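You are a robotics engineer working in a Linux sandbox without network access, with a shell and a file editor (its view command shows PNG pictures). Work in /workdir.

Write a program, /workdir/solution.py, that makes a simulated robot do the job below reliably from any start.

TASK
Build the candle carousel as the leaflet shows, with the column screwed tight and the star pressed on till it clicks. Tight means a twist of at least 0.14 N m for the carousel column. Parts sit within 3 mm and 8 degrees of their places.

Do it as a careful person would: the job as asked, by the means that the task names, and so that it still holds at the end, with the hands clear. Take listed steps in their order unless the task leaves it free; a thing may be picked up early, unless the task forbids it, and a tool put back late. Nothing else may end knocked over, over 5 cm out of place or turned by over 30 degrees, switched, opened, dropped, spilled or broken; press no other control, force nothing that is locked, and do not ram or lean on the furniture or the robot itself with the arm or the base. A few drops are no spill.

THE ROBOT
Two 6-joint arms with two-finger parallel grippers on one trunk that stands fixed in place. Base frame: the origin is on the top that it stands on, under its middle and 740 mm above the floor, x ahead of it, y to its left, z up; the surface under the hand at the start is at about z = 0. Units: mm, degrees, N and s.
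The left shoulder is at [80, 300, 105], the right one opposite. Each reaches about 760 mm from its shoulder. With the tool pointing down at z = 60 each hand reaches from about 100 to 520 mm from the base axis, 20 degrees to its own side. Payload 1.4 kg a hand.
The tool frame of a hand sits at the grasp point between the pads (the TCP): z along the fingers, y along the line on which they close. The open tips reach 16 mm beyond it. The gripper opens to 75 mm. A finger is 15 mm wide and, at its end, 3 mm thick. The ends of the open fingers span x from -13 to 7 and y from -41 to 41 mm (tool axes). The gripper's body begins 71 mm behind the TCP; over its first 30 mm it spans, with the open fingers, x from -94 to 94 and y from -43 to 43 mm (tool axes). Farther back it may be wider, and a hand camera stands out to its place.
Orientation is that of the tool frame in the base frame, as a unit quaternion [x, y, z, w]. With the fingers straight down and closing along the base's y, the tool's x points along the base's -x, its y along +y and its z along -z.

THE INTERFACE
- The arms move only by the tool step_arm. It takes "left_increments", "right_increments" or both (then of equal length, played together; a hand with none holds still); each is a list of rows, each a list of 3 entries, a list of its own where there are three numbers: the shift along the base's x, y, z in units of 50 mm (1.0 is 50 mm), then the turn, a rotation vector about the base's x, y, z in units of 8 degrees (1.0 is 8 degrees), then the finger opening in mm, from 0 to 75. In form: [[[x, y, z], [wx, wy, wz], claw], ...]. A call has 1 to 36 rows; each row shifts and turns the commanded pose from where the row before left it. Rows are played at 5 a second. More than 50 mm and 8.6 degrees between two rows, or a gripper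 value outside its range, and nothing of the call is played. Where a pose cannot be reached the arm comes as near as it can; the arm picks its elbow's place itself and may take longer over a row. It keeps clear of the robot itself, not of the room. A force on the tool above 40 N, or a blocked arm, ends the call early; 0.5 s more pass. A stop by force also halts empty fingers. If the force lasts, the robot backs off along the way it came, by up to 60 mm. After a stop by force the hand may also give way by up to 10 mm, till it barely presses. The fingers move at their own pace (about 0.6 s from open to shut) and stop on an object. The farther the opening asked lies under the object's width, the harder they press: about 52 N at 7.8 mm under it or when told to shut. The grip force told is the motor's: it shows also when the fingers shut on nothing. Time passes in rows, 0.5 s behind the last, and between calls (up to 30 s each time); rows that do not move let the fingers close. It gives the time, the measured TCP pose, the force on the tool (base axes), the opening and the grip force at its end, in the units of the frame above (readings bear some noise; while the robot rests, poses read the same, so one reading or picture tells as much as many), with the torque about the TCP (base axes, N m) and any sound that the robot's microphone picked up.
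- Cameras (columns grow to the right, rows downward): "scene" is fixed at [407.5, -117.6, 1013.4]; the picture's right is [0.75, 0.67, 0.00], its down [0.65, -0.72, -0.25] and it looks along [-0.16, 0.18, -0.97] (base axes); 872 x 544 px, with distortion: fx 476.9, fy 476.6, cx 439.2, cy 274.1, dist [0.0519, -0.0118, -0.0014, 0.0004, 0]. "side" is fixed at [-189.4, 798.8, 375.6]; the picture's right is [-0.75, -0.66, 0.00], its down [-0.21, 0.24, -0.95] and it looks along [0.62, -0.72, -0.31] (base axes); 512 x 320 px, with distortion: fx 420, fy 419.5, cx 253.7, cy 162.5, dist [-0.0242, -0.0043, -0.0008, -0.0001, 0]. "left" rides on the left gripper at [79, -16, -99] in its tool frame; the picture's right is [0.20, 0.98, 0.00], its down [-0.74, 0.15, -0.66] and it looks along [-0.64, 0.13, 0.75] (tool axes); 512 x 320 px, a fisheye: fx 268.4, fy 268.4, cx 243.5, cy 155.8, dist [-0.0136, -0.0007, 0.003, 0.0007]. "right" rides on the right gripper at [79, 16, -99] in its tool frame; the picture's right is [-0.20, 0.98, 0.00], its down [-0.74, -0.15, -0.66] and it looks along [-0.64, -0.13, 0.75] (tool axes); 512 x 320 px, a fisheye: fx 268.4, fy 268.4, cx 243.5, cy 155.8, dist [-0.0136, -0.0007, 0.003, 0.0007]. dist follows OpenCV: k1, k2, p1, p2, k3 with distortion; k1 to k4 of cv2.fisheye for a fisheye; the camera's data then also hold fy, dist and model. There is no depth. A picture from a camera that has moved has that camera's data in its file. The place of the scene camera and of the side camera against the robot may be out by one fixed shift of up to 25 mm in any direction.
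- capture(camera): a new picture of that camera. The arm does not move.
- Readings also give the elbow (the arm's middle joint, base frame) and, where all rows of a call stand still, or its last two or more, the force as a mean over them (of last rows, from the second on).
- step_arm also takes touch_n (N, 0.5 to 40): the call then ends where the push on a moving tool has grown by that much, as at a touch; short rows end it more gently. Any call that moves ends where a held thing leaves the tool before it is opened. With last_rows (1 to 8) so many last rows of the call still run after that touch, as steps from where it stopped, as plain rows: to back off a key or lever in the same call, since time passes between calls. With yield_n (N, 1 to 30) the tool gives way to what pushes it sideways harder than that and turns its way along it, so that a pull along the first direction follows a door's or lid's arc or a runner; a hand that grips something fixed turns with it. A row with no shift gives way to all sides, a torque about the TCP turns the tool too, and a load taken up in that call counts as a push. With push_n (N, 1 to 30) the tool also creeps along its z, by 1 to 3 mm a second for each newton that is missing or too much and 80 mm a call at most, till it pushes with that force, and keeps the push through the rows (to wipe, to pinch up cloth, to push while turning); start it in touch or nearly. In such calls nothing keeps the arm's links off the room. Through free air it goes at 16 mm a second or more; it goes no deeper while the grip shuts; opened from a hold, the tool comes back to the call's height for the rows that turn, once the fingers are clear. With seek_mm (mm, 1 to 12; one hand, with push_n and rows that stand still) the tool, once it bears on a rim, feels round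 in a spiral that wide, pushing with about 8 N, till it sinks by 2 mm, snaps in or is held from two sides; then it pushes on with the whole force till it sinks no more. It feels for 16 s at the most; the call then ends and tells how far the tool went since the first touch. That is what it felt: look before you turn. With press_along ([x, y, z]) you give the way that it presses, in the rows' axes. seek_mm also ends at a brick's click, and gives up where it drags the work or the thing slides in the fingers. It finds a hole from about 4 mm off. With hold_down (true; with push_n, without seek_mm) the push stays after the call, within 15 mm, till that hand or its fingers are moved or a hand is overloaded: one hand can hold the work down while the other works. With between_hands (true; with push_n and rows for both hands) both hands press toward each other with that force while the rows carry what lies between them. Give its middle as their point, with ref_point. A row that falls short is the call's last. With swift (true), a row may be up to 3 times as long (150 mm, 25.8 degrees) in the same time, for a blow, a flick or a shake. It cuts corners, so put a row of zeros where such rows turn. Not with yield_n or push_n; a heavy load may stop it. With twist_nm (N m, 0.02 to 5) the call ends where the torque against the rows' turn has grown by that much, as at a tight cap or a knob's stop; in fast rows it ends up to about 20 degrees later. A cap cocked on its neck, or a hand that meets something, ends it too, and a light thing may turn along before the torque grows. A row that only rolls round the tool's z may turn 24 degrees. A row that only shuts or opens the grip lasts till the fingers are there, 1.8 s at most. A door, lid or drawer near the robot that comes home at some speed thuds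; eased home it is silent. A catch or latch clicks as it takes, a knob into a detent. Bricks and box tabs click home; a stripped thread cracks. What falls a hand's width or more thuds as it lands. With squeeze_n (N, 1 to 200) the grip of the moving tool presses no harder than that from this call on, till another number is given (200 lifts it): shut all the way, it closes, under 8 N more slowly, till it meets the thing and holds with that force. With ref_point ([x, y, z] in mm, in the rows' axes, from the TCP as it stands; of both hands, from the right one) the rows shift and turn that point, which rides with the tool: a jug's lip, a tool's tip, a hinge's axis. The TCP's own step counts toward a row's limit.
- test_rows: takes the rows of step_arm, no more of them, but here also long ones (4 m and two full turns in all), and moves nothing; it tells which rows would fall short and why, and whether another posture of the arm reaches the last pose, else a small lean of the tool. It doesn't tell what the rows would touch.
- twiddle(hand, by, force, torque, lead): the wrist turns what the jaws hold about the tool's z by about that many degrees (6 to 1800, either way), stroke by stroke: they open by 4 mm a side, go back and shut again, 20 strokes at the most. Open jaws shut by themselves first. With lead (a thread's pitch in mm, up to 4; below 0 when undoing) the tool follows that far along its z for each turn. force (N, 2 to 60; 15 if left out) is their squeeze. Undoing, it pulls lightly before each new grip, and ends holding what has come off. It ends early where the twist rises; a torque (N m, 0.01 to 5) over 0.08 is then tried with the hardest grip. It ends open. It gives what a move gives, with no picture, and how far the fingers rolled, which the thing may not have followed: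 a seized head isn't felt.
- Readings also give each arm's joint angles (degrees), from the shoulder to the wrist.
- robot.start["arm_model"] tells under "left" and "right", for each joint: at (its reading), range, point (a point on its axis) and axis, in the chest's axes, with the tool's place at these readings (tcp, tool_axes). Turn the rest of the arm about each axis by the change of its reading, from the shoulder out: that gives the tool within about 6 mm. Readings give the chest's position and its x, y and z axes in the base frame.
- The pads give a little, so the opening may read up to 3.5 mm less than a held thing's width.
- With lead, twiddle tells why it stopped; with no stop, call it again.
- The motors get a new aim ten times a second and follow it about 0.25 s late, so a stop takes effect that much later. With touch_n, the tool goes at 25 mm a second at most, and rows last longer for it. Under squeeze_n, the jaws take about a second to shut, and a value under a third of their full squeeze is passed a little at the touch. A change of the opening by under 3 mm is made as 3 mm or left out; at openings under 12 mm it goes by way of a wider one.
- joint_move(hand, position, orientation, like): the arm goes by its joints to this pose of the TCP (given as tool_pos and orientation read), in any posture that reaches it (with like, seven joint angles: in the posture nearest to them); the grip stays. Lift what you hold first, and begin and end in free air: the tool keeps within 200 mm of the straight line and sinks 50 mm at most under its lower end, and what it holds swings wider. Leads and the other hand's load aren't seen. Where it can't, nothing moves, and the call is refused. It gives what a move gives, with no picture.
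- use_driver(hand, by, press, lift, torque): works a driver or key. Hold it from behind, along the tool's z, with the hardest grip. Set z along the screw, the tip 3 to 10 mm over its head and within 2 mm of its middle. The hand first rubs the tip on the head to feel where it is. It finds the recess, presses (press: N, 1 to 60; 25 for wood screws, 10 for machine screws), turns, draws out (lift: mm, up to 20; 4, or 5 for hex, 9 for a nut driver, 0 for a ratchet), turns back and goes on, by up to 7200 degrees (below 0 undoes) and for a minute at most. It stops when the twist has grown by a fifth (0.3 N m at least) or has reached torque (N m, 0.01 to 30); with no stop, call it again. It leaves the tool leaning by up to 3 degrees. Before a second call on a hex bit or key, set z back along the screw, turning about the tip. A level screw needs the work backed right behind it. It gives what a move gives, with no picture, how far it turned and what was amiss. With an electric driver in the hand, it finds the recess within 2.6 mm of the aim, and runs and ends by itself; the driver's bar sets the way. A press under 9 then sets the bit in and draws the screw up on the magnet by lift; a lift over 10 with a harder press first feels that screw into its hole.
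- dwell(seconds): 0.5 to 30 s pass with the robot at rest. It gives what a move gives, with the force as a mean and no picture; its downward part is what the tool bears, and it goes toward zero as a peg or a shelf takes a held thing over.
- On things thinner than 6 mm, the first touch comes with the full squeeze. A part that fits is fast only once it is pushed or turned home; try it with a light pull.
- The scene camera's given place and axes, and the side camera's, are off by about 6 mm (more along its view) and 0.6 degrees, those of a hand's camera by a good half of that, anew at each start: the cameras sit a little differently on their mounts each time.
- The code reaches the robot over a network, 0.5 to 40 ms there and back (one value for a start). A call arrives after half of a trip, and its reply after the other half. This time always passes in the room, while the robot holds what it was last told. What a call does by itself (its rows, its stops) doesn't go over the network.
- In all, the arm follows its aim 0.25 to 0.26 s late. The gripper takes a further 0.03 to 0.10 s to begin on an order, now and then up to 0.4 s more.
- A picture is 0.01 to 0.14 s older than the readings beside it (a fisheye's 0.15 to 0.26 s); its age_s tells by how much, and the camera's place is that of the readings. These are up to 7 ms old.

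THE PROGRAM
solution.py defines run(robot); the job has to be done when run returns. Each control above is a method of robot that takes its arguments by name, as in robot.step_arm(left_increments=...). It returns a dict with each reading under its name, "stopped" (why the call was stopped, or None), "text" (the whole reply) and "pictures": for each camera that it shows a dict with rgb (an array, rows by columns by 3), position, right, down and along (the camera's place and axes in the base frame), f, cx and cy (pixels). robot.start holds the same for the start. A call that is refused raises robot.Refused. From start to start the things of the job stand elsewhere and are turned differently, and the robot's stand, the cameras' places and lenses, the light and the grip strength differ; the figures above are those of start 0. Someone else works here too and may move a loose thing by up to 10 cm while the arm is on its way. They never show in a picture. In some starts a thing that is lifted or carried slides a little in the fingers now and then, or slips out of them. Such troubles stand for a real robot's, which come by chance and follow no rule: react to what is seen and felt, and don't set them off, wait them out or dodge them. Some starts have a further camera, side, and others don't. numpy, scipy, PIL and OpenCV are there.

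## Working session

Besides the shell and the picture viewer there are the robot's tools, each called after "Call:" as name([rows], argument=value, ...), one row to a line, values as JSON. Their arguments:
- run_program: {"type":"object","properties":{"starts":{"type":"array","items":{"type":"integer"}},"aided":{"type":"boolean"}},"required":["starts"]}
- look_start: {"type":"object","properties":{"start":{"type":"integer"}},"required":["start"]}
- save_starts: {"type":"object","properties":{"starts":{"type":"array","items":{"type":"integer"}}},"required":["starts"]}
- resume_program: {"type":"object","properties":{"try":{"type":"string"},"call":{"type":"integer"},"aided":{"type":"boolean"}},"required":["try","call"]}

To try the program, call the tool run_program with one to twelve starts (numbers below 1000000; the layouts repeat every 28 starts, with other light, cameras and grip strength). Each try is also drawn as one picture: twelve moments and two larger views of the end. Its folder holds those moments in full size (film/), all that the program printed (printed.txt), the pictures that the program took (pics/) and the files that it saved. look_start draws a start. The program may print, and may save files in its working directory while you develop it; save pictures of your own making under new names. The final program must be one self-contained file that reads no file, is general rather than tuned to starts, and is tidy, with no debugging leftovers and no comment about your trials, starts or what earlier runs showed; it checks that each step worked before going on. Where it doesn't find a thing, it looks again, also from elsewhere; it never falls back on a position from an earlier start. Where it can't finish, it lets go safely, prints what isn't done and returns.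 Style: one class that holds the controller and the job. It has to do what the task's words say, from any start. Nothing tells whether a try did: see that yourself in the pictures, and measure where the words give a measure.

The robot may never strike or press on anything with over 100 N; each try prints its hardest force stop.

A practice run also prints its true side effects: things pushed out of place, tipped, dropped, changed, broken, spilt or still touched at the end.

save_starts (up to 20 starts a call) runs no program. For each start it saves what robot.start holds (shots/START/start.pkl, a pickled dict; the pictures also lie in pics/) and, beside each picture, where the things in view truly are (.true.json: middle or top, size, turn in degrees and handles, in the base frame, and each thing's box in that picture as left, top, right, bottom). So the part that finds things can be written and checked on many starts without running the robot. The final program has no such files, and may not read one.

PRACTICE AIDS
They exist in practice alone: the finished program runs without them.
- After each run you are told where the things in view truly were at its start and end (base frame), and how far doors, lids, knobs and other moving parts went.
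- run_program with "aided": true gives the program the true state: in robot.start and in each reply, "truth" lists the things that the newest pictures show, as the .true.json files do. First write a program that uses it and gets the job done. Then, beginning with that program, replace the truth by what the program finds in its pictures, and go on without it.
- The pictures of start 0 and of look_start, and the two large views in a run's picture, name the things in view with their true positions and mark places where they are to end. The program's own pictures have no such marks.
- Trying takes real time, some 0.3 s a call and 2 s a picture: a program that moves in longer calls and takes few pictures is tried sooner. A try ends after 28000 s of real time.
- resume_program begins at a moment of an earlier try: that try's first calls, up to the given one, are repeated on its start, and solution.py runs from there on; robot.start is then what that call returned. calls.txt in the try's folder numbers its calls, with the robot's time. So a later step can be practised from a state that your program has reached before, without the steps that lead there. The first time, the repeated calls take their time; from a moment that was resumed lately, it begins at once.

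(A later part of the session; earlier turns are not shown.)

```bash
cd /workdir && cat src/a_*.py src/b_*.py
```

```text
"""Builds the candle carousel with two soft arms, guided by their cameras.

Every part has an edge model. One Kalman filter holds the poses of the parts, the mounts of the
cameras and the errors of the arms, and every picture updates it. One hand brings a part while the
other watches from the side, so that the part is lined up with its seat before it is lowered.
Units: mm, degrees, N.
"""
from itertools import product
from types import SimpleNamespace as Record

import cv2
import numpy as np
from scipy.sparse.csgraph import dijkstra
from scipy.spatial import ConvexHull, cKDTree
from scipy.spatial.transform import Rotation

RAD = np.pi / 180
UP = np.array([0.0, 0.0, 1.0])


# ---------------------------------------------------------------- rigid motions

def rot(vector):
    """Rotation matrices of rotation vectors."""
    vector = np.asarray(vector, float) * RAD
    if vector.ndim == 1:
        return cv2.Rodrigues(vector)[0]
    return Rotation.from_rotvec(vector.reshape(-1, 3)).as_matrix().reshape(vector.shape + (3,))


def rotvec(R):
    return Rotation.from_matrix(R).as_rotvec() / RAD


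def frame(position=(0, 0, 0), R=np.eye(3)):
    position = np.asarray(position, float)
    T = np.zeros(np.broadcast_shapes(position.shape[:-1], R.shape[:-2]) + (4, 4))
    T[..., :3, :3], T[..., :3, 3], T[..., 3, 3] = R, position, 1
    return T


def turn(angles, axis=UP):
    """Frames turned about an axis through the origin."""
    return frame(R=rot(np.multiply.outer(np.asarray(angles, float), axis)))


def inv(T):
    R = np.swapaxes(T[..., :3, :3], -1, -2)
    return frame(-(R @ T[..., :3, 3:])[..., 0], R)


def carry(T, points):
    """Points of a frame (or of several), given in its parent."""
    points = np.asarray(points, float)
    moved = np.atleast_2d(points) @ np.swapaxes(T[..., :3, :3], -1, -2) + T[..., None, :3, 3]
    return moved[..., 0, :] if points.ndim == 1 else moved


def nudge(T, change):
    """A frame shifted, and turned about its own origin, in its parent's axes."""
    return frame(T[:3, 3] + change[:3], rot(change[3:]) @ T[:3, :3])


def norm(v):
    return np.linalg.norm(v, axis=-1)


def unit(v):
    return v / np.maximum(norm(v), 1e-9)[..., None]


def skew(v):
    return np.array([[0, -v[2], v[1]], [v[2], 0, -v[0]], [-v[1], v[0], 0]])


def angle(axis, a, b):
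    """The angle from a to b about an axis."""
    return np.arctan2(np.cross(a, b) @ axis, np.sum(a * b, -1) - (a @ axis) * (b @ axis)) / RAD


def swing(a, b):
    """The least rotation that turns the direction a into b."""
    normal = np.cross(a, b)
    return rot(unit(normal) * np.arctan2(norm(normal), a @ b) / RAD)


def wrap(angles, period=360):
    return (angles + period / 2) % period - period / 2


def spread(counts):
    """For items cut into so many pieces: each piece's item and its place in it, from 0 to 1."""
    counts = np.maximum(counts, 1).astype(int)
    item = np.repeat(np.arange(len(counts)), counts)
    return item, (np.arange(len(item)) - (np.cumsum(counts) - counts)[item] + 0.5) / counts[item]


def grid(*axes):
    return np.stack(np.meshgrid(*axes, indexing="ij"), -1).reshape(-1, len(axes)).astype(float)


# ---------------------------------------------------------------- shapes and their edges

def shape(lathes=(), plates=(), blocks=(), lines=()):
    """A body of upright turned profiles (x, y, [(r, z), ...]) and plates (outline, thickness).

    Blocks (clouds of corners) only hide what is behind them, and lines (a, b) are only seen.
    """
    cones, rings, skin = [], [], []
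    lines, blocks = [(a, b, (0, 0, 0)) for a, b in lines], list(blocks)
    for x, y, profile in lathes:
        P = np.array(profile, float)
        normals = unit(np.diff(P, axis=0))[:, ::-1] * [1, -1]
        cones += [[x, y, *a, *b, *n] for a, b, n in zip(P, P[1:], normals)]
        corners = unit(np.vstack([normals[:1], normals]) + np.vstack([normals, normals[-1:]]))
        rings += [[x, y, *p, *n] for p, n in zip(P, corners) if p[0] > 0]
        i, t = spread(norm(np.diff(P, axis=0)) / 7 + 0.5)
        r, z = np.vstack([P, P[i] + t[:, None] * (P[i + 1] - P[i])]).T
        i, t = spread(r + 3)
        skin.append(np.c_[x + r[i] * np.cos(2 * np.pi * t), y + r[i] * np.sin(2 * np.pi * t), z[i]])
    for outline, thick in plates:
        P, thick = np.array(outline, float), np.array(thick, float)
        middle = P.mean(0)
        for a, b in zip(P, np.roll(P, -1, 0)):
            out = unit(np.cross(b - a, thick))
            out *= np.sign(out @ (a - middle))
            lines.append((a + thick, b + thick, unit(out + unit(thick))))
            if norm(thick) > 2:
                lines += [(a, b, unit(out - unit(thick))), (a, a + thick, unit(a - middle))]
            corners = np.array([a, b, middle] if len(P) == 10 else P)
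            if len(P) == 10 or (a == P[0]).all():
                blocks.append(np.vstack([corners, corners + thick]))
    lines = np.array(lines, float).reshape(-1, 3, 3)
    i, t = spread(norm(lines[:, 1] - lines[:, 0]) / 7 + 1)
    skin = np.vstack(skin + [lines[:, 0], lines[i, 0] + t[:, None] * (lines[i, 1] - lines[i, 0])])
    bounds = np.vstack([skin] + blocks)
    middle = (bounds.min(0) + bounds.max(0)) / 2
    return Record(cones=np.reshape(cones, (-1, 8)), rings=np.reshape(rings, (-1, 6)), lines=lines,
                  hulls=[np.unique(ConvexHull(b).equations.round(5), axis=0) for b in blocks],
                  skin=skin, middle=middle, radius=norm(bounds - middle).max())


def hidden(body, eye, points):
    """Which points the body hides from the eye (all in the body's frame)."""
    ray = points - eye
    along = np.clip(ray @ (body.middle - eye) / np.sum(ray * ray, 1), 0, 1)
    near = norm(eye + along[:, None] * ray - body.middle) < body.radius
    if not near.any():
        return near
    ray, hit = ray[near], False
    if len(body.cones):
        x, y, r0, z0, r1, z1 = body.cones[:, :6].T
        rise = np.where(abs(z1 - z0) < 0.02, 0.02, z1 - z0)
        slope = (r1 - r0) / rise
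        ex, ey, k0, k1 = eye[0] - x, eye[1] - y, r0 + slope * (eye[2] - z0), slope * ray[:, 2:]
        a = ray[:, :1] ** 2 + ray[:, 1:2] ** 2 - k1 ** 2 + 1e-9
        b = ex * ray[:, :1] + ey * ray[:, 1:2] - k0 * k1
        square = b * b - a * (ex ** 2 + ey ** 2 - k0 ** 2)
        root = np.sqrt(np.maximum(square, 0))
        for t in ((-b - root) / a, (-b + root) / a):
            u = (eye[2] + t * ray[:, 2:] - z0) / rise
            hit = hit | ((square > 0) & (t > 0) & (t < 1) & (u >= 0) & (u <= 1)).any(1)
    for planes in body.hulls:
        speed = ray @ planes[:, :3].T + 1e-9
        t = -(planes[:, :3] @ eye + planes[:, 3]) / speed
        enter, leave = np.where(speed < 0, t, 0).max(1), np.where(speed > 0, t, 1).min(1)
        hit = hit | (np.maximum(enter, 0) < np.minimum(leave, 1))
    near[near] = hit
    return near


def outline(body, eye, step):
    """Points, tangents and outward normals of the body's creases and of its contour from the eye."""
    edges = []
    if len(body.rings):
        i, t = spread(np.maximum(2 * np.pi * body.rings[:, 2] / step, 4))
        x, y, r, z, nr, nz = body.rings[i].T
        c, s = np.cos(2 * np.pi * t), np.sin(2 * np.pi * t)
        edges.append(([x + r * c, y + r * s, z], [-s, c, 0 * s], [nr * c, nr * s, nz]))
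        x, y, r0, z0, r1, z1, nr, nz = body.cones[body.cones[:, 6] > 0.01].T
        ex, ey, dr, dz = eye[0] - x, eye[1] - y, r1 - r0, z1 - z0
        graze = (nr * r0 - nz * (eye[2] - z0)) / nr / (np.hypot(ex, ey) + 1e-6)
        seen = np.flatnonzero(abs(graze) < 1)
        i, t = spread(np.round(np.hypot(dr, dz)[seen] / step))
        i = seen[i]
        for side in (-1, 1):
            bearing = np.arctan2(ey, ex)[i] + side * np.arccos(graze[i])
            c, s, r = np.cos(bearing), np.sin(bearing), r0[i] + t * dr[i]
            edges.append(([x[i] + r * c, y[i] + r * s, z0[i] + t * dz[i]],
                          [dr[i] * c, dr[i] * s, dz[i]], [nr[i] * c, nr[i] * s, nz[i]]))
    if len(body.lines):
        a, b, normal = body.lines.transpose(1, 0, 2)
        i, t = spread(np.round(norm(b - a) / step))
        edges.append(((a[i] + t[:, None] * (b - a)[i]).T, (b - a)[i].T, normal[i].T))
    points, tangents, normals = np.concatenate(edges, axis=2).transpose(0, 2, 1)
    return points, unit(tangents), normals


# ---------------------------------------------------------------- pictures

def project(picture, points):
    """The pixels of points given in the camera's frame."""
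    x, y, z = np.moveaxis(points, -1, 0)
    k = picture["dist"]
    if picture["model"] == "fisheye":
        r = np.hypot(x, y) + 1e-9
        t = np.arctan2(r, z)
        t2 = np.minimum(t * t, 2)
        scale = t * (1 + t2 * (k[0] + t2 * (k[1] + t2 * (k[2] + t2 * k[3])))) / r
        a, b = x * scale, y * scale
    else:
        x, y = x / np.maximum(z, 1), y / np.maximum(z, 1)
        r2 = np.minimum(x * x + y * y, 2)
        scale = 1 + r2 * (k[0] + r2 * (k[1] + r2 * k[4]))
        a = x * scale + 2 * k[2] * x * y + k[3] * (r2 + 2 * x * x)
        b = y * scale + 2 * k[3] * x * y + k[2] * (r2 + 2 * y * y)
    return np.stack([picture["f"] * a + picture["cx"], picture["fy"] * b + picture["cy"]], -1)


def inside(picture, pixels, border=4):
    return ((pixels > border) & (pixels < np.array(picture["rgb"].shape[1::-1]) - border - 1)).all(-1)


def match(image, pixels, normals, reach):
    """For each edge point: how far along its normal the likeliest edge lies, and how clear it is."""
    offsets = np.arange(-np.ceil(2.5 * reach + 1), np.ceil(2.5 * reach + 1) + 0.1, 0.5)
    strip = 0
    for side in (-1, 0, 1):
        spots = (pixels + side * normals[:, ::-1] * [1, -1])[:, None] + offsets[:, None] * normals[:, None]
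        strip = strip + cv2.remap(image, spots.astype(np.float32), None, cv2.INTER_LINEAR,
                                  borderMode=cv2.BORDER_REPLICATE) / 3
    slope = norm(strip[:, 3:] - strip[:, :-3])
    a, b, c = slope[:, :-2], slope[:, 1:-1], slope[:, 2:]
    peak = (b >= a) & (b > c)
    place = offsets[2:-3] + 0.25 + 0.25 * (a - c) / np.minimum(a - 2 * b + c, -1e-6) * peak
    clear = peak * b * b / (b * b + 20 ** 2)
    best = np.arange(len(b)), (clear * b ** 0.3 * np.exp(-0.5 * (place / reach) ** 2)).argmax(1)
    return place[best], clear[best] * np.exp(-0.25 * (place[best] / reach) ** 2)


def edge_maps(image):
    """How clearly each pixel lies on an edge, for twelve directions of its normal."""
    gx, gy = (cv2.Sobel(image, cv2.CV_32F, *order, scale=1 / 8) for order in ((1, 0), (0, 1)))
    xx, yy, xy = (gx * gx).sum(2), (gy * gy).sum(2), (gx * gy).sum(2)
    maps = []
    for direction in np.arange(12) * np.pi / 12:
        c, s = float(np.cos(direction)), float(np.sin(direction))
        across = c * c * xx + s * s * yy + 2 * c * s * xy
        maps.append(cv2.GaussianBlur((across / (xx + yy + 1e-3)) ** 5 * across / (across + 64), (0, 0), 1.3))
    return np.array(maps)


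def paints(rgb):
    """Which pixels have the colour of which material; brass is told from wood by the picture's own wood."""
    hue, tint, light = cv2.split(cv2.cvtColor(cv2.GaussianBlur(rgb.astype(np.float32) / 255, (0, 0), 0.7), cv2.COLOR_RGB2HSV))
    blue = (abs(hue - 220) < 28) & (tint > 0.25) & (light > 0.12)
    warm = (abs(hue - 40) < 25) & (tint > 0.25) & (light > 0.15)
    dull = warm & (tint < 0.62)
    yellower, deeper = (hue - np.median(hue[dull]), tint - np.median(tint[dull])) if dull.any() else (hue, tint)
    wood = (yellower < 6) & (abs(deeper - 0.03) < 0.19) | (yellower < -1) & (deeper < 0.33)
    wood &= cv2.morphologyEx(blue.astype(np.uint8), cv2.MORPH_CLOSE, np.ones((31, 31))) == 0
    pale = (tint < 0.25) * np.clip(light * 2.5, 0, 1)
    return {"blue": blue * 1.0, "silver": pale, "paper": np.maximum(pale * light, warm & ~wood),
            "brass": np.maximum(warm * np.where(wood, 0.15, 1), pale * np.clip(5 * light - 3.7, 0, 0.8)),
            "green": (abs(hue - 150) < 35) * (tint > 0.35) * 1.0, "red": (abs(wrap(hue + 3)) < 13) * (tint > 0.55) * 1.0}


def sample(image, pixels, beyond):
    """The image's values at pixels, and a given value beyond its border."""
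    u, v = np.moveaxis(pixels + 1.5, -1, 0).astype(int)
    return np.pad(image, 1, constant_values=beyond)[v.clip(0, len(image) + 1), u.clip(0, image.shape[1] + 1)]


def peaks(ratings, places, count, apart):
    """The indices of the best ratings whose places lie apart."""
    ratings, found = ratings.copy(), []
    while len(found) < count and np.isfinite(ratings.max()):
        found.append(ratings.argmax())
        ratings[norm(places - places[found[-1]]) < apart] = -np.inf
    return found


# ---------------------------------------------------------------- the arms

def chain(arm, q):
    """How far each of the six links has moved from its place at zero angles."""
    q = np.asarray(q, float)[..., None, None] * RAD
    R = np.eye(3) + np.sin(q) * arm.skews + (1 - np.cos(q)) * arm.skews @ arm.skews
    links = frame(arm.points - (R @ arm.points[..., None])[..., 0], R)
    for i in range(1, 6):
        links[..., i, :, :] = links[..., i - 1, :, :] @ links[..., i, :, :]
    return links


def forward(arm, q):
    """The tool's pose, and a point on each joint's axis and its direction."""
    links = chain(arm, q)
    R = links[..., :3, :3]
    return (links[..., 5, :, :] @ arm.tool, (R @ arm.points[..., None])[..., 0] + links[..., :3, 3],
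            (R @ arm.axes[..., None])[..., 0])


def inverse(arm, T):
    """The joint angles of tool poses, elbow up; the elbow's is out of range where they are too far."""
    P, A = arm.points, arm.axes

    def turned(joint, angles, v):
        return (rot(angles[..., None] * A[joint]) @ v[..., None])[..., 0]

    centre = P[5] + A[5] * ((P[4] - P[5]) @ A[5])
    motion = T @ inv(arm.tool)
    wrist = carry(motion, centre) - P[0]
    q0 = angle(A[0], np.array([1.0, 0, 0]), wrist)
    roll = turned(0, -q0, motion[..., :3, :3] @ A[5])
    q4 = np.arccos(np.clip(roll @ A[5], -1, 1)) / RAD
    pitch = angle(A[1], turned(4, q4, A[5]), roll)
    span = turned(0, -q0, wrist) + P[0] - P[1] - turned(1, pitch, centre - P[3])
    upper, lower = P[2] - P[1], P[3] - P[2]
    cosine = (norm(span) ** 2 - upper @ upper - lower @ lower) / (2 * norm(upper) * norm(lower))
    q2 = np.arccos(np.clip(cosine, -1, 1)) / RAD - angle(A[1], upper, lower)
    q1 = angle(A[1], upper + turned(2, q2, lower), span)
    across = turned(4, -q4, turned(1, -pitch, turned(0, -q0, motion[..., :3, :3] @ A[4])))
    return np.stack([q0, q1, np.where(cosine < 0.95, q2, -90), wrap(pitch - q1 - q2), q4,
                     angle(A[5], A[4], across)], -1)


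def jacobian(arm, q, point):
    """How a point riding with the tool shifts and turns for one degree of each joint."""
    _, points, axes = forward(arm, q)
    return np.vstack([np.cross(axes, point - points).T * RAD, axes.T])


def loads(arm, q):
    """Roughly the torques (N m) that the arm's weight puts on its joints."""
    tool, points, axes = forward(arm, q)
    masses = ((1, 1.3, points[..., 1:3, :].mean(-2)), (2, 1.0, points[..., 2:4, :].mean(-2)),
              (3, 0.5, points[..., 4, :]), (5, 0.9, carry(tool, (-40, 0, -110))))
    return sum((np.arange(6) <= link) * np.sum(np.cross(UP, at[..., None, :] - points) * axes, -1) * mass / 102
               for link, mass, at in masses)


def arm_from(model, chest):
    """An arm's geometry at zero angles, in the base frame."""
    real = [0, 1, 3, 4, 5, 6]
    u, _, v = np.linalg.svd(np.transpose(model["tool_axes"]))
    axes = unit(np.array(model["axis"])[real])
    arm = Record(points=np.array(model["point"])[real] + chest, axes=axes,
                 skews=np.array([skew(a) for a in axes]), tool=frame(np.add(model["tcp"], chest), u @ v))
    tool, points, axes = forward(arm, -np.array(model["at"])[real])
    return Record(points=points, axes=axes, skews=np.array([skew(a) for a in axes]), tool=tool,
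                  limits=np.array(model["range"], float)[real].T)


# ---------------------------------------------------------------- the hand

FINGER_EDGES = (((5.2, 0.42, 16.37), (6.44, 2.53, 14.89), (6.67, 7.37, -12.56), (6.74, 24.85, -54.47),
                 (6.51, 24.97, -61.84), (6.1, 4.5, -61.61)),
                ((4.98, 0.56, 16.05), (6.5, 2.47, 14.92), (6.24, 7.46, -11.51), (6.06, 23.16, -48.85),
                 (4.49, 24.98, -62.42)))
FINGER_BACKS = (((-9.49, 0.07, 13.43), (-53.83, 2.3, -45)), ((-6.83, 0.3, 14.69), (-56.31, 2.09, -45)))
FINGER_BALLS = np.array([(x, y, z, r) for xs, y, z, r in (
    ((3, -4), 1.5, 12.5, 3.8), ((1.5, -10), 2.5, 3, 5.5), ((0, -10, -20), 3.5, -8, 7), ((-2, -16, -31), 6, -22, 9),
    ((-4, -24, -44), 9, -38, 12), ((-7, -30, -52, -72), 12, -60, 15)) for x in xs])
PALM_BALLS = np.array([(x, y, -88, 24) for x in (-74, -44, -14) for y in (-27, 0, 27)]
                      + [(-44, 0, -125, 35), (-44, 0, -166, 36)])
CAMERA_BALLS = np.array([(82, 16, -102, 14), (58, 14, -106, 8), (38, 12, -108, 8), (18, 10, -110, 8)])
MOUNTS = {"left": frame((79, -16.25, -99.7), rot((-34.33, -27.97, 74.69))),
          "right": frame((78.8, 16.25, -98.8), rot((-29.51, -36.21, 96.8)))}
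PAD = np.array([0.0, 0.0, 12.0])
FRICTION = np.array([0.3, 0.75, 0.65, 0.6, 0.4, 0.4])
SCATTER = np.array([0.15, 0.22, 0.28, 0.22, 0.16, 0.16])
BACKLASH = np.array([0.17, 0.09, 0.1, 0.12, 0.15, 0.15])


def gripper(side, opening):
    """The fingers and the palm, with the edges that the hand's own camera sees of them."""
    lines, blocks = [], [grid((-94, 8), (-48, 48), (-61, -101)), grid((-76, -12), (-32, 32), (-101, -200))]
    for sign, edge, back in zip((side, -side), FINGER_EDGES, FINGER_BACKS):
        def placed(points):
            return (np.array(points) + (0, opening / 2, 0)) * (1, sign, 1)
        lines += zip(placed(edge), placed(edge[1:]))
        if sign != side or opening > 44:
            lines += zip(placed([edge[0], back[0]]), placed(back))
        waist = grid((7.5, -31), (-0.7, 8.5), (-12,))
        blocks += [placed(np.vstack([waist, grid((7.5, -9.5), (-0.7, 3.5), (17,))])),
                   placed(np.vstack([waist, grid((7.5, -82), (0, 26), (-72,)), grid((7.5, -62), (26,), (-50,))]))]
    return shape(blocks=blocks, lines=lines)


def pointing(azimuth, tilt):
    """The tool pointing down, then tilted forward, then turned to an azimuth."""
    return turn(azimuth) @ turn(180 - np.asarray(tilt), (0, 1, 0))


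# ---------------------------------------------------------------- the things

def polar(radius, bearing):
    return radius * np.cos(bearing * RAD), radius * np.sin(bearing * RAD)


def tube(outer, height):
    return 0, 0, [(4.3, 0), (outer, 0), (outer, height), (4.3, height), (4.3, 0)]


def slab(x, y, thick):
    return [(-x, -y, 0), (x, -y, 0), (x, y, 0), (-x, y, 0)], (0, 0, thick)


def vane(bearing):
    R = rot((0, 0, bearing)) @ rot((25, 0, 0))
    corners = np.array([(9, -3, 0), (56, -13, 0), (62, 0, 0), (56, 13, 0), (9, 3, 0)])
    return corners @ R.T + (0, 0, 6.6), 0.8 * R[:, 2]


def kind(paint, body, period=15, hold=None, width=None, rests=(0,)):
    """period: the turn after which it looks the same (15 for round things); hold: the lowest height that a
    finger may take; width: between the pads; rests: the tilts in which it can lie, the likeliest first."""
    return Record(paint=paint, body=body, period=period, hold=hold, width=width, rests=rests)


def unspun(kind, T, like):
    """The pose T of a thing, turned about its own axis as near to another pose as its symmetry allows."""
    spin = angle(T[:3, 2], T[:3, 0], like[:3, 0])
    return T @ turn(spin if kind.period == 15 else spin - wrap(spin, kind.period))


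CUPS = [polar(62, bearing) for bearing in (45, 135, 225, 315)]
STAR = [(x, -2.2, 30.7 + z) for k in range(10) for z, x in [polar(7.6 if k % 2 else 17.3, 36 * k)]]
MAT = [(np.sign(x) * 376 + x, np.sign(y) * 126 + y, 0)
       for x, y in (polar(24, corner + part) for corner in (0, 90, 180, 270) for part in (1, 30, 60, 89))]
CLEAR, FAINT = 0.4, 0.3  # shares of a thing's edges that are seen where it is
HOLES = (-66, -22, 22, 66)
NOWHERE = frame((0, 0, -9000))
KINDS = {
    "mat": kind("blue", shape(plates=[(np.add(MAT, (0, 0, 7.5)), (0, 0, 0.5))]), 180),
    "dish": kind("brass", shape(
        [(0, 0, [(0, 0), (79.6, 0), (86.1, 13.2), (82.9, 13.2), (79, 8.1), (18, 8.1), (15, 14.1), (3.9, 14.1),
                 (3.9, 25), (2.9, 26), (0, 26)])]
        + [(x, y, [(11.4, 8.2), (11.4, 26.2), (9.6, 26.2), (8, 23.9), (8, 8.1)]) for x, y in CUPS]), 90),
    "leaflet": kind("paper", shape(plates=[([(-210, -96, 0), (-210, 96, 0), (-210, 30, 265)], (420, 0, 0))]), 360),
    "rack": kind("brass", shape(
        [(x, 0, [(14, 4.4), (14, 20), (9.8, 20), (9.8, 4.4)]) for x in HOLES], [slab(85, 24, 4.4)]), 180),
    "candle": kind("red", shape(
        [(0, 0, [(0, 0), (7.5, 0), (7.5, 68), (2.5, 76), (0, 76)])]), hold=46, width=15, rests=(0, 90)),
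    "wheel": kind("brass", shape([tube(10, 24)], [vane(45 * k) for k in range(8)]), 45, hold=12, width=20),
    "yoke": kind("brass", shape(
        [tube(11, 20)] + [(x, 0, [(4.7, 3.1), (4.7, 17.7), (2.1, 17.7), (2.1, 27.7), (0.8, 29), (0, 29)]) for x in (-50, 50)],
        [slab(56, 6, 3.1)]), 180, hold=6.5, width=22, rests=(0, 90)),
    "column": kind("brass", shape(
        [(0, 0, [(0, 0), (14, 0), (14, 14), (7.7, 22.7), (7.7, 49.7), (12.5, 56.3), (12.5, 87.5), (8.7, 95.6),
                 (8.7, 100), (3.8, 100), (3.8, 176.3), (2.2, 178), (0, 178)])]), hold=72, width=25, rests=(0, 91)),
    "star": kind("brass", shape(
        [(0, 0, [(4, 0), (9, 0), (9, 14), (3.6, 23), (0, 23)])], [(STAR, (0, 4.4, 0))]),
        180, hold=2, width=18, rests=(100, 0)),
    "bell": kind("silver", shape(
        [(0, 0, [(0, 0), (19, 0), (15.2, 9.5), (7, 14), (7, 24), (2.5, 24), (2.5, 5)])]), hold=15, width=14, rests=(0, 117)),
    "collar": kind("green", shape([tube(9, 22)]), hold=7, width=18, rests=(0, 90)),
}
TILTS = np.array([-90.0, -78, -66, -20, -10, 0, 10, 20, 28, 35, 42, 50, 58, 66, 74, 82, 90])


def grips(kind):
    """Tool poses in a part's frame, with the pads on its axis, by tilt and by azimuth."""
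    drop = np.maximum(6.5 * np.sin(TILTS * RAD), -7.5 * np.sin(TILTS * RAD)) + 4 * np.cos(TILTS * RAD)
    return (frame(np.outer(kind.hold + drop, UP))[:, None] @ pointing(np.arange(0, 360, 15)[None], TILTS[:, None])
            @ frame(-PAD))


def seat_on(host, poses, entry, mouth=0.0, tilts=(-20, 25, 90)):
    """Where a part belongs on its host: any of some poses. entry: how far it is lowered from the first touch;
    mouth: how high in the part that touch is; tilts: the least, the best and the greatest of the hand."""
    costs = np.where((TILTS >= tilts[0]) & (TILTS <= tilts[2]), ((TILTS - tilts[1]) / 35) ** 2, np.inf)
    return Record(host=host, poses=np.reshape(poses, (-1, 4, 4)), entry=entry, mouth=mouth, above=entry + mouth + 13,
                  tilt_costs=costs)
```

```bash
cd /workdir && cat src/c_*.py src/d_*.py | head -c 29900
```

```text
class CarouselBuilder:
    """The controller and the job."""

    def __init__(self, robot):
        self.robot = robot
        self.covariance = np.zeros((0, 0))
        self.things, self.fastened, self.heard = [], [], 0
        self.hands = self.left, self.right = self.add_hand("left"), self.add_hand("right")
        self.read(robot.start)
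        for hand in self.hands:
            hand.aim = forward(hand.arm, hand.q)[0]
        picture = robot.start["pictures"]["scene"]
        u, _, v = np.linalg.svd(np.transpose([picture["right"], picture["down"], picture["along"]]))
        self.scene = self.add_node("scene", None, frame(picture["position"], u @ v), (15, 15, 15, 0.6, 0.6, 0.6))
        self.mat, self.dish, self.leaflet, self.rack = map(self.add_thing, ("mat", "dish", "leaflet", "rack"))
        self.candles = [self.add_thing("candle", self.rack, frame((x, 0, 4.6))) for x in HOLES]
        self.wheel, self.yoke, self.column, self.star, *self.bells, self.collar = map(
            self.add_thing, ("wheel", "yoke", "column", "star", "bell", "bell", "collar"))

    # ------------------------------------------------------------ what is believed

    def add_states(self, spreads):
        count = len(self.covariance)
        self.covariance = np.pad(self.covariance, (0, len(spreads)))
        slots = np.arange(count, len(self.covariance))
        self.covariance[slots, slots] = np.square(spreads)
        return slots

    def add_node(self, name, parent, local, spreads, kind=None):
        """A frame that hangs on a parent frame, with an uncertain pose."""
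        return Record(name=name, parent=parent, local=local, slots=self.add_states(spreads), kind=kind, arm=None)

    def add_hand(self, name):
        """An arm: its base and tool frames, and its joints' offsets, sag and backlash are uncertain."""
        start = self.robot.start
        arm = arm_from(start["arm_model"][name], np.array(start["chest position"]))
        base = self.add_node(name + " base", None, np.eye(4), np.ones(6))
        self.loosen(base, (3, 3, 3, 0.4, 0.4, 0.4), arm.points[0], afresh=True)
        hand = self.add_node(name + " hand", base, np.eye(4), (1, 1, 1, 1, 1, 1))
        hand.arm, hand.side, hand.sign = arm, name, np.sign(arm.points[0, 1])
        hand.errors = np.zeros((3, 6))
        hand.error_slots = self.add_states(np.r_[np.full(6, 2.0), np.full(6, 0.25), BACKLASH])
        hand.eye = self.add_node(name, hand, MOUNTS[name], (4, 4, 4, 0.35, 0.35, 0.35))
        hand.lag = np.c_[np.zeros((6, 2)), FRICTION]
        hand.lag_doubt = np.tile(np.diag(np.square((0.5, 0.15, 0.15))), (6, 1, 1))
        hand.q, hand.held, hand.opening = None, None, 75.0
        return hand

    def add_thing(self, kind, parent=None, local=NOWHERE):
        """lost: its place is not known; seat: where it is to be mounted."""
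        number = sum(thing.kind is KINDS[kind] for thing in self.things)
        thing = self.add_node(f"{kind} {number + 1}" if number else kind, parent, local, (1, 1, 0.3, 1, 1, 1), KINDS[kind])
        thing.lost, thing.seat, thing.attempts = parent is None, None, 0
        self.things.append(thing)
        return thing

    def loosen(self, node, spreads, pivot=None, afresh=False):
        """Adds to the uncertainty of a node's pose, turning about a pivot in its parent's frame."""
        lever = np.eye(6)
        if pivot is not None:
            lever[:3, 3:] = skew(pivot - node.local[:3, 3]) * RAD
        if afresh:
            self.covariance[node.slots] = self.covariance[:, node.slots] = 0
        self.covariance[np.ix_(node.slots, node.slots)] += lever * np.square(spreads) @ lever.T

    def locate(self, node, change):
        """A node's pose after a change of the state, and the twist that each state gives it."""
        if node is None:
            return np.eye(4), np.zeros((6, len(change)))
        T, twists = self.locate(node.parent, change)
        if node.arm:
            offset, sag, play = node.errors + change[node.error_slots].reshape(3, 6)
            tool, points, axes = forward(node.arm, node.q + offset + sag * node.loads + play)
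            axes = axes @ T[:3, :3].T
            joints = np.vstack([np.cross(carry(T, points), axes).T * RAD, axes.T])
            twists[:, node.error_slots] = np.hstack([joints, joints * node.loads, joints])
            T = T @ tool
        R = T[:3, :3]
        T = T @ nudge(node.local, change[node.slots])
        twists[:3, node.slots[:3]] = twists[3:, node.slots[3:]] = R
        twists[:3, node.slots[3:]] = skew(T[:3, 3]) @ R * RAD
        return T, twists

    def pose(self, node):
        return self.locate(node, np.zeros(len(self.covariance)))[0]

    def attach(self, thing, parent, pose):
        thing.parent, thing.local = parent, inv(self.pose(parent)) @ pose

    def rides_on(self, thing, node):
        return thing is not None and (thing is node or self.rides_on(thing.parent, node))

    def read(self, reply):
        """Takes over the arms' readings. A joint that has moved may have taken up its backlash anew."""
        for hand in self.hands:
            q = np.delete(reply[hand.side + "_joint angles"], 2)
            tool = forward(hand.arm, q)[0]
            R = Rotation.from_quat(reply[hand.side + "_orientation"]).as_matrix()
            miss = np.r_[reply[hand.side + "_tool_pos"] - tool[:3, 3], rotvec(R @ tool[:3, :3].T)]
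            J = jacobian(hand.arm, q, tool[:3, 3])
            q = q + np.linalg.solve(J.T @ J + 3 * np.eye(6), J.T @ miss)
            if hand.q is not None:
                kept, slots = np.exp(-abs(q - hand.q) / 1.0), hand.error_slots[12:]
                hand.errors[2] *= kept
                self.covariance[slots] *= kept[:, None]
                self.covariance[:, slots] *= kept
                self.covariance[slots, slots] += (1 - kept ** 2) * BACKLASH ** 2
            hand.q, hand.loads = q, loads(hand.arm, q)
            hand.gap, hand.force = reply[hand.side + "_opening"], np.array(reply[hand.side + "_contact_force"])
            hand.torque = np.array(reply[hand.side + "_torque"])
        return reply

    # ------------------------------------------------------------ seeing

    def view(self, eye, picture=None):
        picture = picture or self.robot.capture(camera=eye.name)["pictures"][eye.name]
        image = cv2.GaussianBlur(255 * (picture["rgb"].astype(np.float32) / 255) ** 0.8, (0, 0), 0.6)
        return Record(eye=eye, picture=picture, image=image, maps=None, open=np.ones(image.shape[:2], bool),
                      grippers={hand.name: gripper(-hand.sign, hand.gap) for hand in self.hands})

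    def screens(self, view, change):
        """The bodies that can hide others, each with its node and pose."""
        return [(node, node.kind.body if node.kind else view.grippers[node.name], self.locate(node, change)[0])
                for node in [*self.hands, *self.things]
                if node is not self.mat and (node.kind or view.eye is not self.scene)]

    def edges(self, view, camera, node, T, screens, spacing=3.0):
        """The points and tangents of a node's edges that the camera should see when it is at T."""
        body = node.kind.body if node.kind else view.grippers[node.name]
        eye = carry(inv(T), camera[:3, 3])
        distance = max(norm(eye - body.middle), 60)
        points, tangents, normals = outline(body, eye, spacing * distance / view.picture["f"])
        local = carry(inv(camera) @ T, points)
        pixels = project(view.picture, local)
        seen = inside(view.picture, pixels) & sample(view.open, pixels, False) & (local[:, 2] > 0.45 * norm(local))
        probes = points + 0.12 * normals
        for other, screen, at in [(None, body, T)] + [s for s in screens if s[0] is not node] if node.kind else []:
            M = inv(at) @ T
            seen[seen] = ~hidden(screen, carry(M, eye), carry(M, probes[seen]))
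        return carry(T, points[seen]), tangents[seen] @ T[:3, :3].T

    @staticmethod
    def imaged(view, camera, points, tangents):
        """The pixels and normals of edge points, and how the pixels follow the points."""
        local = carry(inv(camera), points)
        pixels = project(view.picture, local[:, None] + np.vstack([np.zeros(3), 0.01 * camera[:3, :3]]))
        flow = (pixels[:, 1:] - pixels[:, :1]) / 0.01
        return pixels[:, 0], unit(np.einsum("nk,nkj->nj", tangents, flow))[:, ::-1] * [1, -1], flow

    def refine(self, views, nodes, change=None, reach=6.0, rounds=6):
        """Fits the state to the edges in the views; it changes nothing."""
        prior = np.linalg.inv(self.covariance)
        change = np.zeros(len(prior)) if change is None else change.copy()
        edges, reaches = {}, {}
        for step in range(rounds):
            information, pull, tally = prior.copy(), -prior @ change, {node.name: np.zeros(2) for node in nodes}
            placed = {node.name: self.locate(node, change) for node in nodes}
            for view in views:
                camera, camera_twists = self.locate(view.eye, change)
                screens = self.screens(view, change) if step in (0, rounds - 3) else None
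                for node in nodes:
                    key, (T, twists) = (view.eye.name, node.name), placed[node.name]
                    if screens is not None:
                        points, tangents = self.edges(view, camera, node, T, screens)
                        edges[key] = carry(inv(T), points), tangents @ T[:3, :3]
                    if len(edges[key][0]) < 6:
                        continue
                    points, twists = carry(T, edges[key][0]), twists - camera_twists
                    pixels, normals, flow = self.imaged(view, camera, points, edges[key][1] @ T[:3, :3].T)
                    slope = np.einsum("nkj,nj->nk", flow, normals)
                    J = np.c_[slope, np.cross(points, slope) * RAD]
                    doubt = np.sqrt(np.mean(np.sum(J @ (twists @ self.covariance @ twists.T) * J, 1)))
                    within = reaches.setdefault(key, np.clip(2 * doubt, 1.5, reach)) ** max(1 - step / (rounds - 2), 0)
                    offset, clear = match(view.image, pixels, normals, within)
                    weight = clear / (1 + (offset / 0.6 / within) ** 2) / (1.2 * within ** 2) / (1 + clear.sum() / 150)
                    information += twists.T @ (J.T * weight @ J) @ twists
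                    pull += twists.T @ (J.T @ (weight * offset))
                    tally[node.name] += clear @ (abs(offset) < 0.9), len(offset)
            change += np.linalg.solve(information, pull)
        return Record(change=change, information=information, surprise=change @ prior @ change,
                      scores={name: hits / max(count, 20) for name, (hits, count) in tally.items()},
                      counts={name: count for name, (_, count) in tally.items()})

    def accept(self, fit):
        for hand in self.hands:
            hand.errors += fit.change[hand.error_slots].reshape(3, 6)
        for node in [self.scene, *self.things] + [n for hand in self.hands for n in (hand, hand.parent, hand.eye)]:
            node.local = nudge(node.local, fit.change[node.slots])
        covariance = np.linalg.inv(fit.information)
        self.covariance = (covariance + covariance.T) / 2

    def scan(self, view, node, T, changes, pivot=None, screens=()):
        """How well the picture's edges bear out each small change of a node's pose T."""
        if view.maps is None:
            view.maps = edge_maps(view.image)
        camera = self.pose(view.eye)
        points, tangents = self.edges(view, camera, node, T, screens)
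        if len(points) < 12:
            return np.zeros(len(changes))
        chosen = np.linspace(0, len(points) - 1, min(len(points), 90)).astype(int)
        pixels, normals, flow = self.imaged(view, camera, points[chosen], tangents[chosen])
        levers = points[chosen] - (T[:3, 3] if pivot is None else pivot)
        flow = np.concatenate([flow, np.cross(levers[:, :, None], flow, axis=1) * RAD], 1).astype(np.float32)
        u, v = ((changes.astype(np.float32) @ flow[..., k].T + (pixels[:, k] + 0.5).astype(np.float32)).astype(np.int32)
                for k in (0, 1))
        direction = np.round(np.arctan2(normals[:, 1], normals[:, 0]) / np.pi * 12).astype(int) % 12
        _, height, width = view.maps.shape
        return view.maps[direction, v.clip(0, height - 1), u.clip(0, width - 1)].mean(1)

    def regain(self, views, node, spreads, pivot, axes=np.eye(3)):
        """Searches round a node's pose, turning it about a pivot of its own, and returns the best fit."""
        dice, still = np.random.default_rng(0), np.zeros(len(self.covariance))
        screens, poses = [self.screens(view, still) for view in views], [self.pose(node)]
        for count, scale, kept in ((40000, 1, 8), (4000, 0.3, 5), (2000, 0.1, 3)):
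            rated = []
            for T in poses:
                changes = ((dice.normal(size=(count, 6)) * spreads * scale).reshape(-1, 3) @ axes.T).reshape(-1, 6)
                changes[0], at = 0, carry(T, pivot)
                ratings = sum(self.scan(view, node, T, changes, at, hiding) for view, hiding in zip(views, screens))
                rated += [(ratings[i], nudge(frame(at), changes[i]) @ frame(-at) @ T)
                          for i in peaks(ratings, changes, kept if scale == 1 else 1, 7)]
            poses = [T for _, T in sorted(rated, key=lambda entry: -entry[0])[:kept]]
        fits = []
        for moved in inv(self.pose(node.parent)) @ np.array(poses):
            moved = unspun(node.kind, moved, node.local)
            change = still.copy()
            change[node.slots] = np.r_[moved[:3, 3] - node.local[:3, 3], rotvec(moved[:3, :3] @ node.local[:3, :3].T)]
            fits.append(self.refine(views, [node], change, 3.0, 7))
        return max(fits, key=lambda fit: fit.scores[node.name])

    def observe(self, views, *wanted):
        """Updates the state from the wanted things and those around them; tells which wanted ones are amiss.

        The last one has to be in view; the others count only if they are.
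        """
        eyes = np.array([self.pose(view.eye)[:3, 3] for view in views])
        nodes = list(wanted)
        for thing in self.things:
            near = norm(eyes - self.pose(thing)[:3, 3]).min() < 380
            if thing not in wanted and (near or thing is self.mat) and thing is not self.leaflet and not thing.lost:
                nodes.append(thing)
            if thing.parent is None:
                self.loosen(thing, (0.1, 0.1, 0.01, 0.01, 0.01, 0.05))
        fit = self.refine(views, nodes)
        built = [node.name for node in nodes if self.rides_on(node, self.dish) and node is not wanted[-1]]
        firm = sum((fit.scores[name] - 0.36) * fit.counts[name] for name in built) > 0
        seen = [node for node in nodes if fit.scores[node.name] > (0.2 if firm and node.name in built else CLEAR)]
        amiss = [node for node in wanted if node not in seen and (fit.counts[node.name] > 60 or node is wanted[-1])]
        if any(fit.counts[node.name] for node in nodes if node not in seen):
            fit = self.refine(views, seen, fit.change, 2.0, 4)
        self.accept(fit)
        return amiss

    # ------------------------------------------------------------ room to move

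    def angles(self, hand, T):
        """The joint readings at which the hand is truly at T."""
        offset, sag, play = hand.errors
        q = inverse(hand.arm, inv(hand.parent.local) @ T @ inv(hand.local)) - offset - play
        return q - sag * loads(hand.arm, q)

    def balls(self, hand, q, opening=None, load=None):
        """Balls that cover the arm, the hand and its load (a thing and its pose in the hand)."""
        opening = hand.gap if opening is None else opening
        offset, sag, _ = hand.errors
        tool, points, axes = forward(hand.arm, q + offset + sag * loads(hand.arm, q))
        finger = FINGER_BALLS + (0, opening / 2, 0, 0)
        own = [finger, finger * (1, -1, 1, 1), PALM_BALLS, CAMERA_BALLS * (1, -hand.sign, 1, 1)]
        if load is not None:
            skin = carry(load[1], load[0].kind.body.skin)
            own.append(np.c_[skin, np.ones(len(skin))][::len(skin) // 40 + 1])
        own = np.vstack(own)
        links = [points[..., a, :] + t * (points[..., a + 1, :] - points[..., a, :])
                 for a, t in [(0, 0), *product((1, 2), (0, 0.2, 0.4, 0.6, 0.8)), (3, 0), (3, 1)]]
        centres = np.concatenate([carry(tool @ hand.local, own[:, :3]), np.stack(links, -2)], -2)
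        return carry(hand.parent.local, centres), np.r_[own[:, 3], np.full(len(links), 43.0)]

    def other(self, hand):
        return self.right if hand is self.left else self.left

    def load(self, hand):
        return hand.held and (hand.held, hand.held.local)

    def surroundings(self, hand, without=(), other_at=None):
        """What a hand has to keep clear of: the things, the mast and the other arm at some angles."""
        skins = [carry(self.pose(thing), thing.kind.body.skin) for thing in self.things
                 if thing.parent not in self.hands and thing is not self.mat and thing not in without]
        other = self.other(hand)
        centres, radii = self.balls(other, np.atleast_2d(other.q if other_at is None else other_at), 75, self.load(other))
        kept = (radii > 11) | (np.arange(len(radii)) % 8 == 0)
        robot = np.c_[centres[:, kept].reshape(-1, 3), np.tile(radii[kept], len(centres)) + 18]
        return Record(tree=cKDTree(np.vstack(skins)), robot=robot, mat=inv(self.pose(self.mat)))

    @staticmethod
    def room(around, centres, radii):
        """The distance of each ball from the things and the robot, and from the table or the mat."""
        things = around.tree.query(centres, distance_upper_bound=85)[0]
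        mast = norm(centres[..., :2]) - 55
        flat = centres.reshape(-1, 3)
        squares = np.sum(flat ** 2, 1)[:, None] - 2 * flat @ around.robot[:, :3].T + np.sum(around.robot[:, :3] ** 2, 1)
        robot = (np.sqrt(abs(squares)) - around.robot[:, 3]).min(1).reshape(things.shape)
        beyond = abs(carry(around.mat, centres) - (0, 0, 4)) - (400, 150, 4)
        ground = np.minimum(centres[..., 2], norm(np.maximum(beyond, 0)) + np.minimum(beyond.max(-1), 0))
        return np.minimum(np.minimum(things, robot), mast) - radii, ground - radii

    def clearance(self, hand, q, around, opening=None, load=None, low=False):
        """The least room round the arm at some angles. With low, the fingers may all but touch the table."""
        centres, radii = self.balls(hand, q, opening, load)
        things, ground = self.room(around, centres[:, :-13], radii[:-13])
        elbow = self.room(around, centres[:, -10:], radii[-10:])[0]
        own = norm(centres[:, :-13, None] - centres[:, None, -13:-8]).min(2) - radii[:-13] - 55
        ground = ground * np.where(low & (radii[:-13] < 10), 4, 1)
        return np.min([things.min(1), ground.min(1), elbow.min(1), own.min(1)], 0)

    @staticmethod
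    def slack(hand, q):
        """How far the joints are from their limits."""
        return np.minimum(q - hand.arm.limits[0], hand.arm.limits[1] - q).min(-1)

    def strain(self, hand, poses, around, opening=None, load=None, low=False, wish=14.0):
        """The cost of each row of tool poses: infinite if one is out of reach or touches something."""
        q = self.angles(hand, poses)
        slack = self.slack(hand, q).min(-1)
        costs, fit = np.full(slack.shape, np.inf), slack > 3.5
        if fit.any():
            room = self.clearance(hand, q[fit].reshape(-1, 6), around, opening, load, low).reshape(fit.sum(), -1).min(1)
            wrist = np.sum(((q[fit][:, 0, 4:] - (90, 0)) / (45, 130)) ** 2, 1)
            costs[fit] = np.where(room > 2.5, np.maximum(1 - room / wish, 0) ** 2 * 6 + 8 / slack[fit] + wrist, np.inf)
        return costs

    def way(self, hand, a, b, step):
        """Angles from a to b, so close that no part of the hand goes more than a step between them."""
        moved = norm(np.diff(self.balls(hand, np.linspace(a, b, 4))[0], axis=0)).sum(0).max()
        return np.linspace(a, b, int(max(moved / step, abs(b - a).max() / 6)) + 2)

    def waypoints(self, hand, ends):
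        """Joint angles worth passing: drawn back or lifted from either end, folded up, and strewn between."""
        dice = np.random.default_rng(0)
        lift, back = grid((0, 35, 80, 140), (0, 45, 100))[1:].T
        drawn = frame(np.outer(lift, UP)) @ forward(hand.arm, ends)[0][:, None] @ frame(-np.outer(back, UP))
        folded = np.c_[np.linspace(*ends[:, 0], 3), np.tile(self.folded(hand)[1:], (3, 1))]
        between = ends[0] + dice.uniform(-0.5, 1.5, (130, 1)).clip(0, 1) * (ends[1] - ends[0])
        strewn = between + dice.uniform(0.2, 1.2, (130, 1)) * dice.normal((0, -22, -4, 6, 0, 0), (14, 20, 16, 18, 6, 10), (130, 6))
        points = np.vstack([inverse(hand.arm, drawn).reshape(-1, 6), folded, strewn])
        return points[self.slack(hand, points) > 4]

    def route(self, hand, goal):
        """Corners of a free way in joint space from where the hand is to a goal, if there is one."""
        around, load, ends = self.surroundings(hand), self.load(hand), np.array([hand.q, goal])
        tight, tips = self.clearance(hand, ends, around, load=load), forward(hand.arm, ends)[0][:, :3, 3]

        def clear(q, margin):
            away = norm(forward(hand.arm, q)[0][:, None, :3, 3] - tips)
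            return self.clearance(hand, q, around, load=load) > np.minimum((tight - 2 + margin / 150 * away).min(1), margin)

        points = self.waypoints(hand, ends)
        for margin in (22, 10):
            nodes = np.vstack([ends, points[clear(points, margin)]])
            lengths, passed = norm((nodes[:, None] - nodes) * (6, 6, 5, 3, 2, 1)) + 25, set()
            for _ in range(150):
                before, path = dijkstra(lengths, indices=1, return_predecessors=True)[1], [0]
                while path[-1] > 1 or len(path) == 1:
                    path.append(before[path[-1]])
                if path[-1] < 0:
                    break
                for a, b in zip(path, path[1:]):
                    if (a, b) not in passed and not all(
                            clear(self.way(hand, nodes[a], nodes[b], step), margin).all() for step in (60, 10)):
                        lengths[a, b] = lengths[b, a] = np.inf
                        break
                    passed.add((a, b))
                else:
                    return nodes[path]
        return None

    # ------------------------------------------------------------ moving

    def play(self, hand, commands, **options):
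        """Sends commanded joint angles as rows; returns why it stopped, if it did."""
        rows = []
        for T in forward(hand.arm, np.array(commands))[0]:
            shift, spin = T[:3, 3] - hand.aim[:3, 3], rotvec(T[:3, :3] @ hand.aim[:3, :3].T)
            count = int(max(norm(shift) / 48, norm(spin) / 8.4)) + 1
            rows += [[(shift / count / 50).tolist(), (spin / count / 8).tolist(), float(hand.opening)]] * count
            hand.aim = T
        for first in range(0, len(rows), 36):
            reply = self.read(self.robot.step_arm(**{hand.side + "_increments": rows[first:first + 36]}, **options))
            self.heard += reply["text"].lower().count("click")
            if reply["stopped"] or any("out of reach" in key for key in reply):
                hand.aim = forward(hand.arm, hand.q)[0]
                return reply["stopped"] or "out of reach"
        return None

    def follow(self, hand, path, extra=0.0, free=True, **options):
        """Takes the joints along a path, leading each by its sag and friction, and then lets the lead go."""
        start, path = hand.q, np.array([hand.q, *path])
        offset, sag, friction = hand.lag.T
        rests = path - offset - sag * loads(hand.arm, path)
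        heading, commands = np.zeros(6), []
        for step, rest in zip(np.diff(path, axis=0), rests[1:]):
            heading = np.where(abs(step) > 0.01, np.sign(step), heading)
            if not commands:
                commands.append(rests[0] + heading * friction * 0.8)
            commands.append(rest + heading * (friction + extra))
        stopped = self.play(hand, np.clip(commands + [commands[-1], rests[-1]], *hand.arm.limits), **options)
        miss = hand.q - path[-1]
        if free and (stopped or abs(miss).max() > 4):
            raise RuntimeError(f"the {hand.name} was held up: {stopped}")
        if free:
            self.learn_lag(hand, path[-1] - start, heading, miss - heading * extra)
        return stopped

    @staticmethod
    def learn_lag(hand, moved, heading, miss):
        """Updates each joint's offset, sag and friction from how far it came to rest off its aim."""
        hand.lag_doubt[:, 0, 0] += min(0.008 * norm(moved), 0.3) ** 2 + 0.05 ** 2
        hand.lag_doubt[:, 2, 2] += min(0.002 * norm(moved), 0.05) ** 2
        H = np.c_[np.ones(6), hand.loads, -heading]
        PH = np.einsum("jab,jb->ja", hand.lag_doubt, H)
        gain = PH / (np.sum(PH * H, 1) + SCATTER ** 2)[:, None] * (abs(moved) > 0.3)[:, None]
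        hand.lag += gain * miss.clip(-1.2, 1.2)[:, None]
        hand.lag_doubt -= gain[:, :, None] * PH[:, None]
        hand.lag[:, 0] += 0.4 * miss * (heading == 0)

    def travel(self, hand, goal):
        """Goes round everything to some joint angles."""
        if abs(goal - hand.q).max() < 1.5:
            return
        corners, path = self.route(hand, goal), []
        if corners is None:
            raise RuntimeError(f"no free way for the {hand.name}")
        for a, b in zip(corners, corners[1:]):
            t = np.linspace(0, 1, len(self.way(hand, a, b, 32)) + 1)[1:, None]
            path += list(a + (b - a) * (t - np.sin(2 * np.pi * t) / 9))
        self.follow(hand, path)

    def slide(self, hand, T, step=8.0, **options):
        """Takes the hand straight to a pose."""
        start = self.pose(hand)
        change = np.r_[T[:3, 3] - start[:3, 3], rotvec(T[:3, :3] @ start[:3, :3].T)]
        count = int(max(norm(change[:3]) / step, norm(change[3:]) / 5)) + 2
        path = self.angles(hand, np.array([nudge(start, change * t) for t in np.linspace(0, 1, count + 1)[1:]]))
        if self.slack(hand, path).min() < 0.5:
            raise RuntimeError(f"out of the {hand.name}'s reach")
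        return self.follow(hand, path, **options)

    def trim(self, hand, goal, point, weights, tries=8):
        """Steps single joints till the weighted error of a point in the hand is under 1 in every row.

        A joint moves in jumps and sticks again a little off its aim, so as few are moved as will do.
        Returns whether it had to move.
        """
        extra, choices = np.zeros(6), grid(*[(0, 1)] * 6)[1:]
        for attempt in range(tries):
            J = weights @ jacobian(hand.arm, hand.q, carry(forward(hand.arm, hand.q)[0], point))
            error = J @ (goal - hand.q)
            if abs(error).max() < 1:
                return attempt > 0
            used = J * choices[:, None]
            across = np.swapaxes(used, 1, 2)
            steps = np.linalg.solve(across @ used + 0.05 * np.eye(6), (across @ error)[..., None])[..., 0]
            steps = np.sign(steps) * np.maximum(abs(steps), 0.32) * choices
            costs = np.sum((error - steps @ J.T) ** 2, 1) + 0.4 * choices @ np.sum((J * SCATTER) ** 2, 0)
            step, before = steps[costs.argmin()], hand.q
            self.follow(hand, before + np.outer((1 / 2, 1), step), extra)
            extra = np.where((step != 0) & ((hand.q - before) * np.sign(step) < 0.1), extra + 0.12, 0)
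        return True

    def grip(self, hand, opening, **options):
        hand.opening = opening
        rows = [[[0, 0, 0], [0, 0, 0], float(opening)]] * (1 if opening else 4)
        self.read(self.robot.step_arm(**{hand.side + "_increments": rows}, **options))

    @staticmethod
    def folded(hand, outward=15):
        return np.array([outward * hand.sign * np.sign(hand.arm.axes[0, 2]), -42, 100, 70, 90, 0])

    def park(self, hand, outward=15):
        """Folds an arm up and turns it away from the work."""
        self.travel(hand, self.folded(hand, outward))

    def watch(self, hand, target, distances, elevations, across=None, worker_at=None, without=()):
        """Brings a hand's camera to a place with a free view of a point, if so wished across a direction.

        Tells whether there is such a place.
        """
        towards = target - hand.arm.points[0]
        bearing = np.arctan2(towards[1], towards[0]) / RAD
        distance, elevation, azimuth = grid(distances, elevations, bearing + np.arange(-75, 76, 15)).T
        sights = (turn(azimuth) @ turn(elevation, (0, 1, 0)))[:, :3, 0]
        poses = pointing(azimuth + 8 * hand.sign, 60 - elevation)
        poses[:, :3, 3] = target - distance[:, None] * sights - poses[:, :3, :3] @ hand.eye.local[:3, 3]
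        costs = self.strain(hand, poses[:, None], self.surroundings(hand, other_at=worker_at), load=self.load(hand), wish=35)
        around = self.surroundings(hand, without, worker_at)
        around.robot = around.robot[around.robot[:, 3] > 29] - (0, 0, 0, 18)
        rays = target - sights[:, None] * np.arange(25, 200, 8)[:, None]
        costs += np.maximum(12 - self.room(around, rays, 0)[0].min(1), 0) / 2
        costs += abs(distance - distances[0]) / 50 + abs(elevation - elevations[0]) / 25
        if across is not None:
            costs += 6 * (unit(sights[:, :2]) @ unit(across[:2])) ** 2
        for index in np.argsort(costs)[:min(np.isfinite(costs).sum(), 12):3]:
            goal = self.angles(hand, poses[index])
            if self.route(hand, goal) is not None:
                self.travel(hand, goal)
                return True
        return False
```

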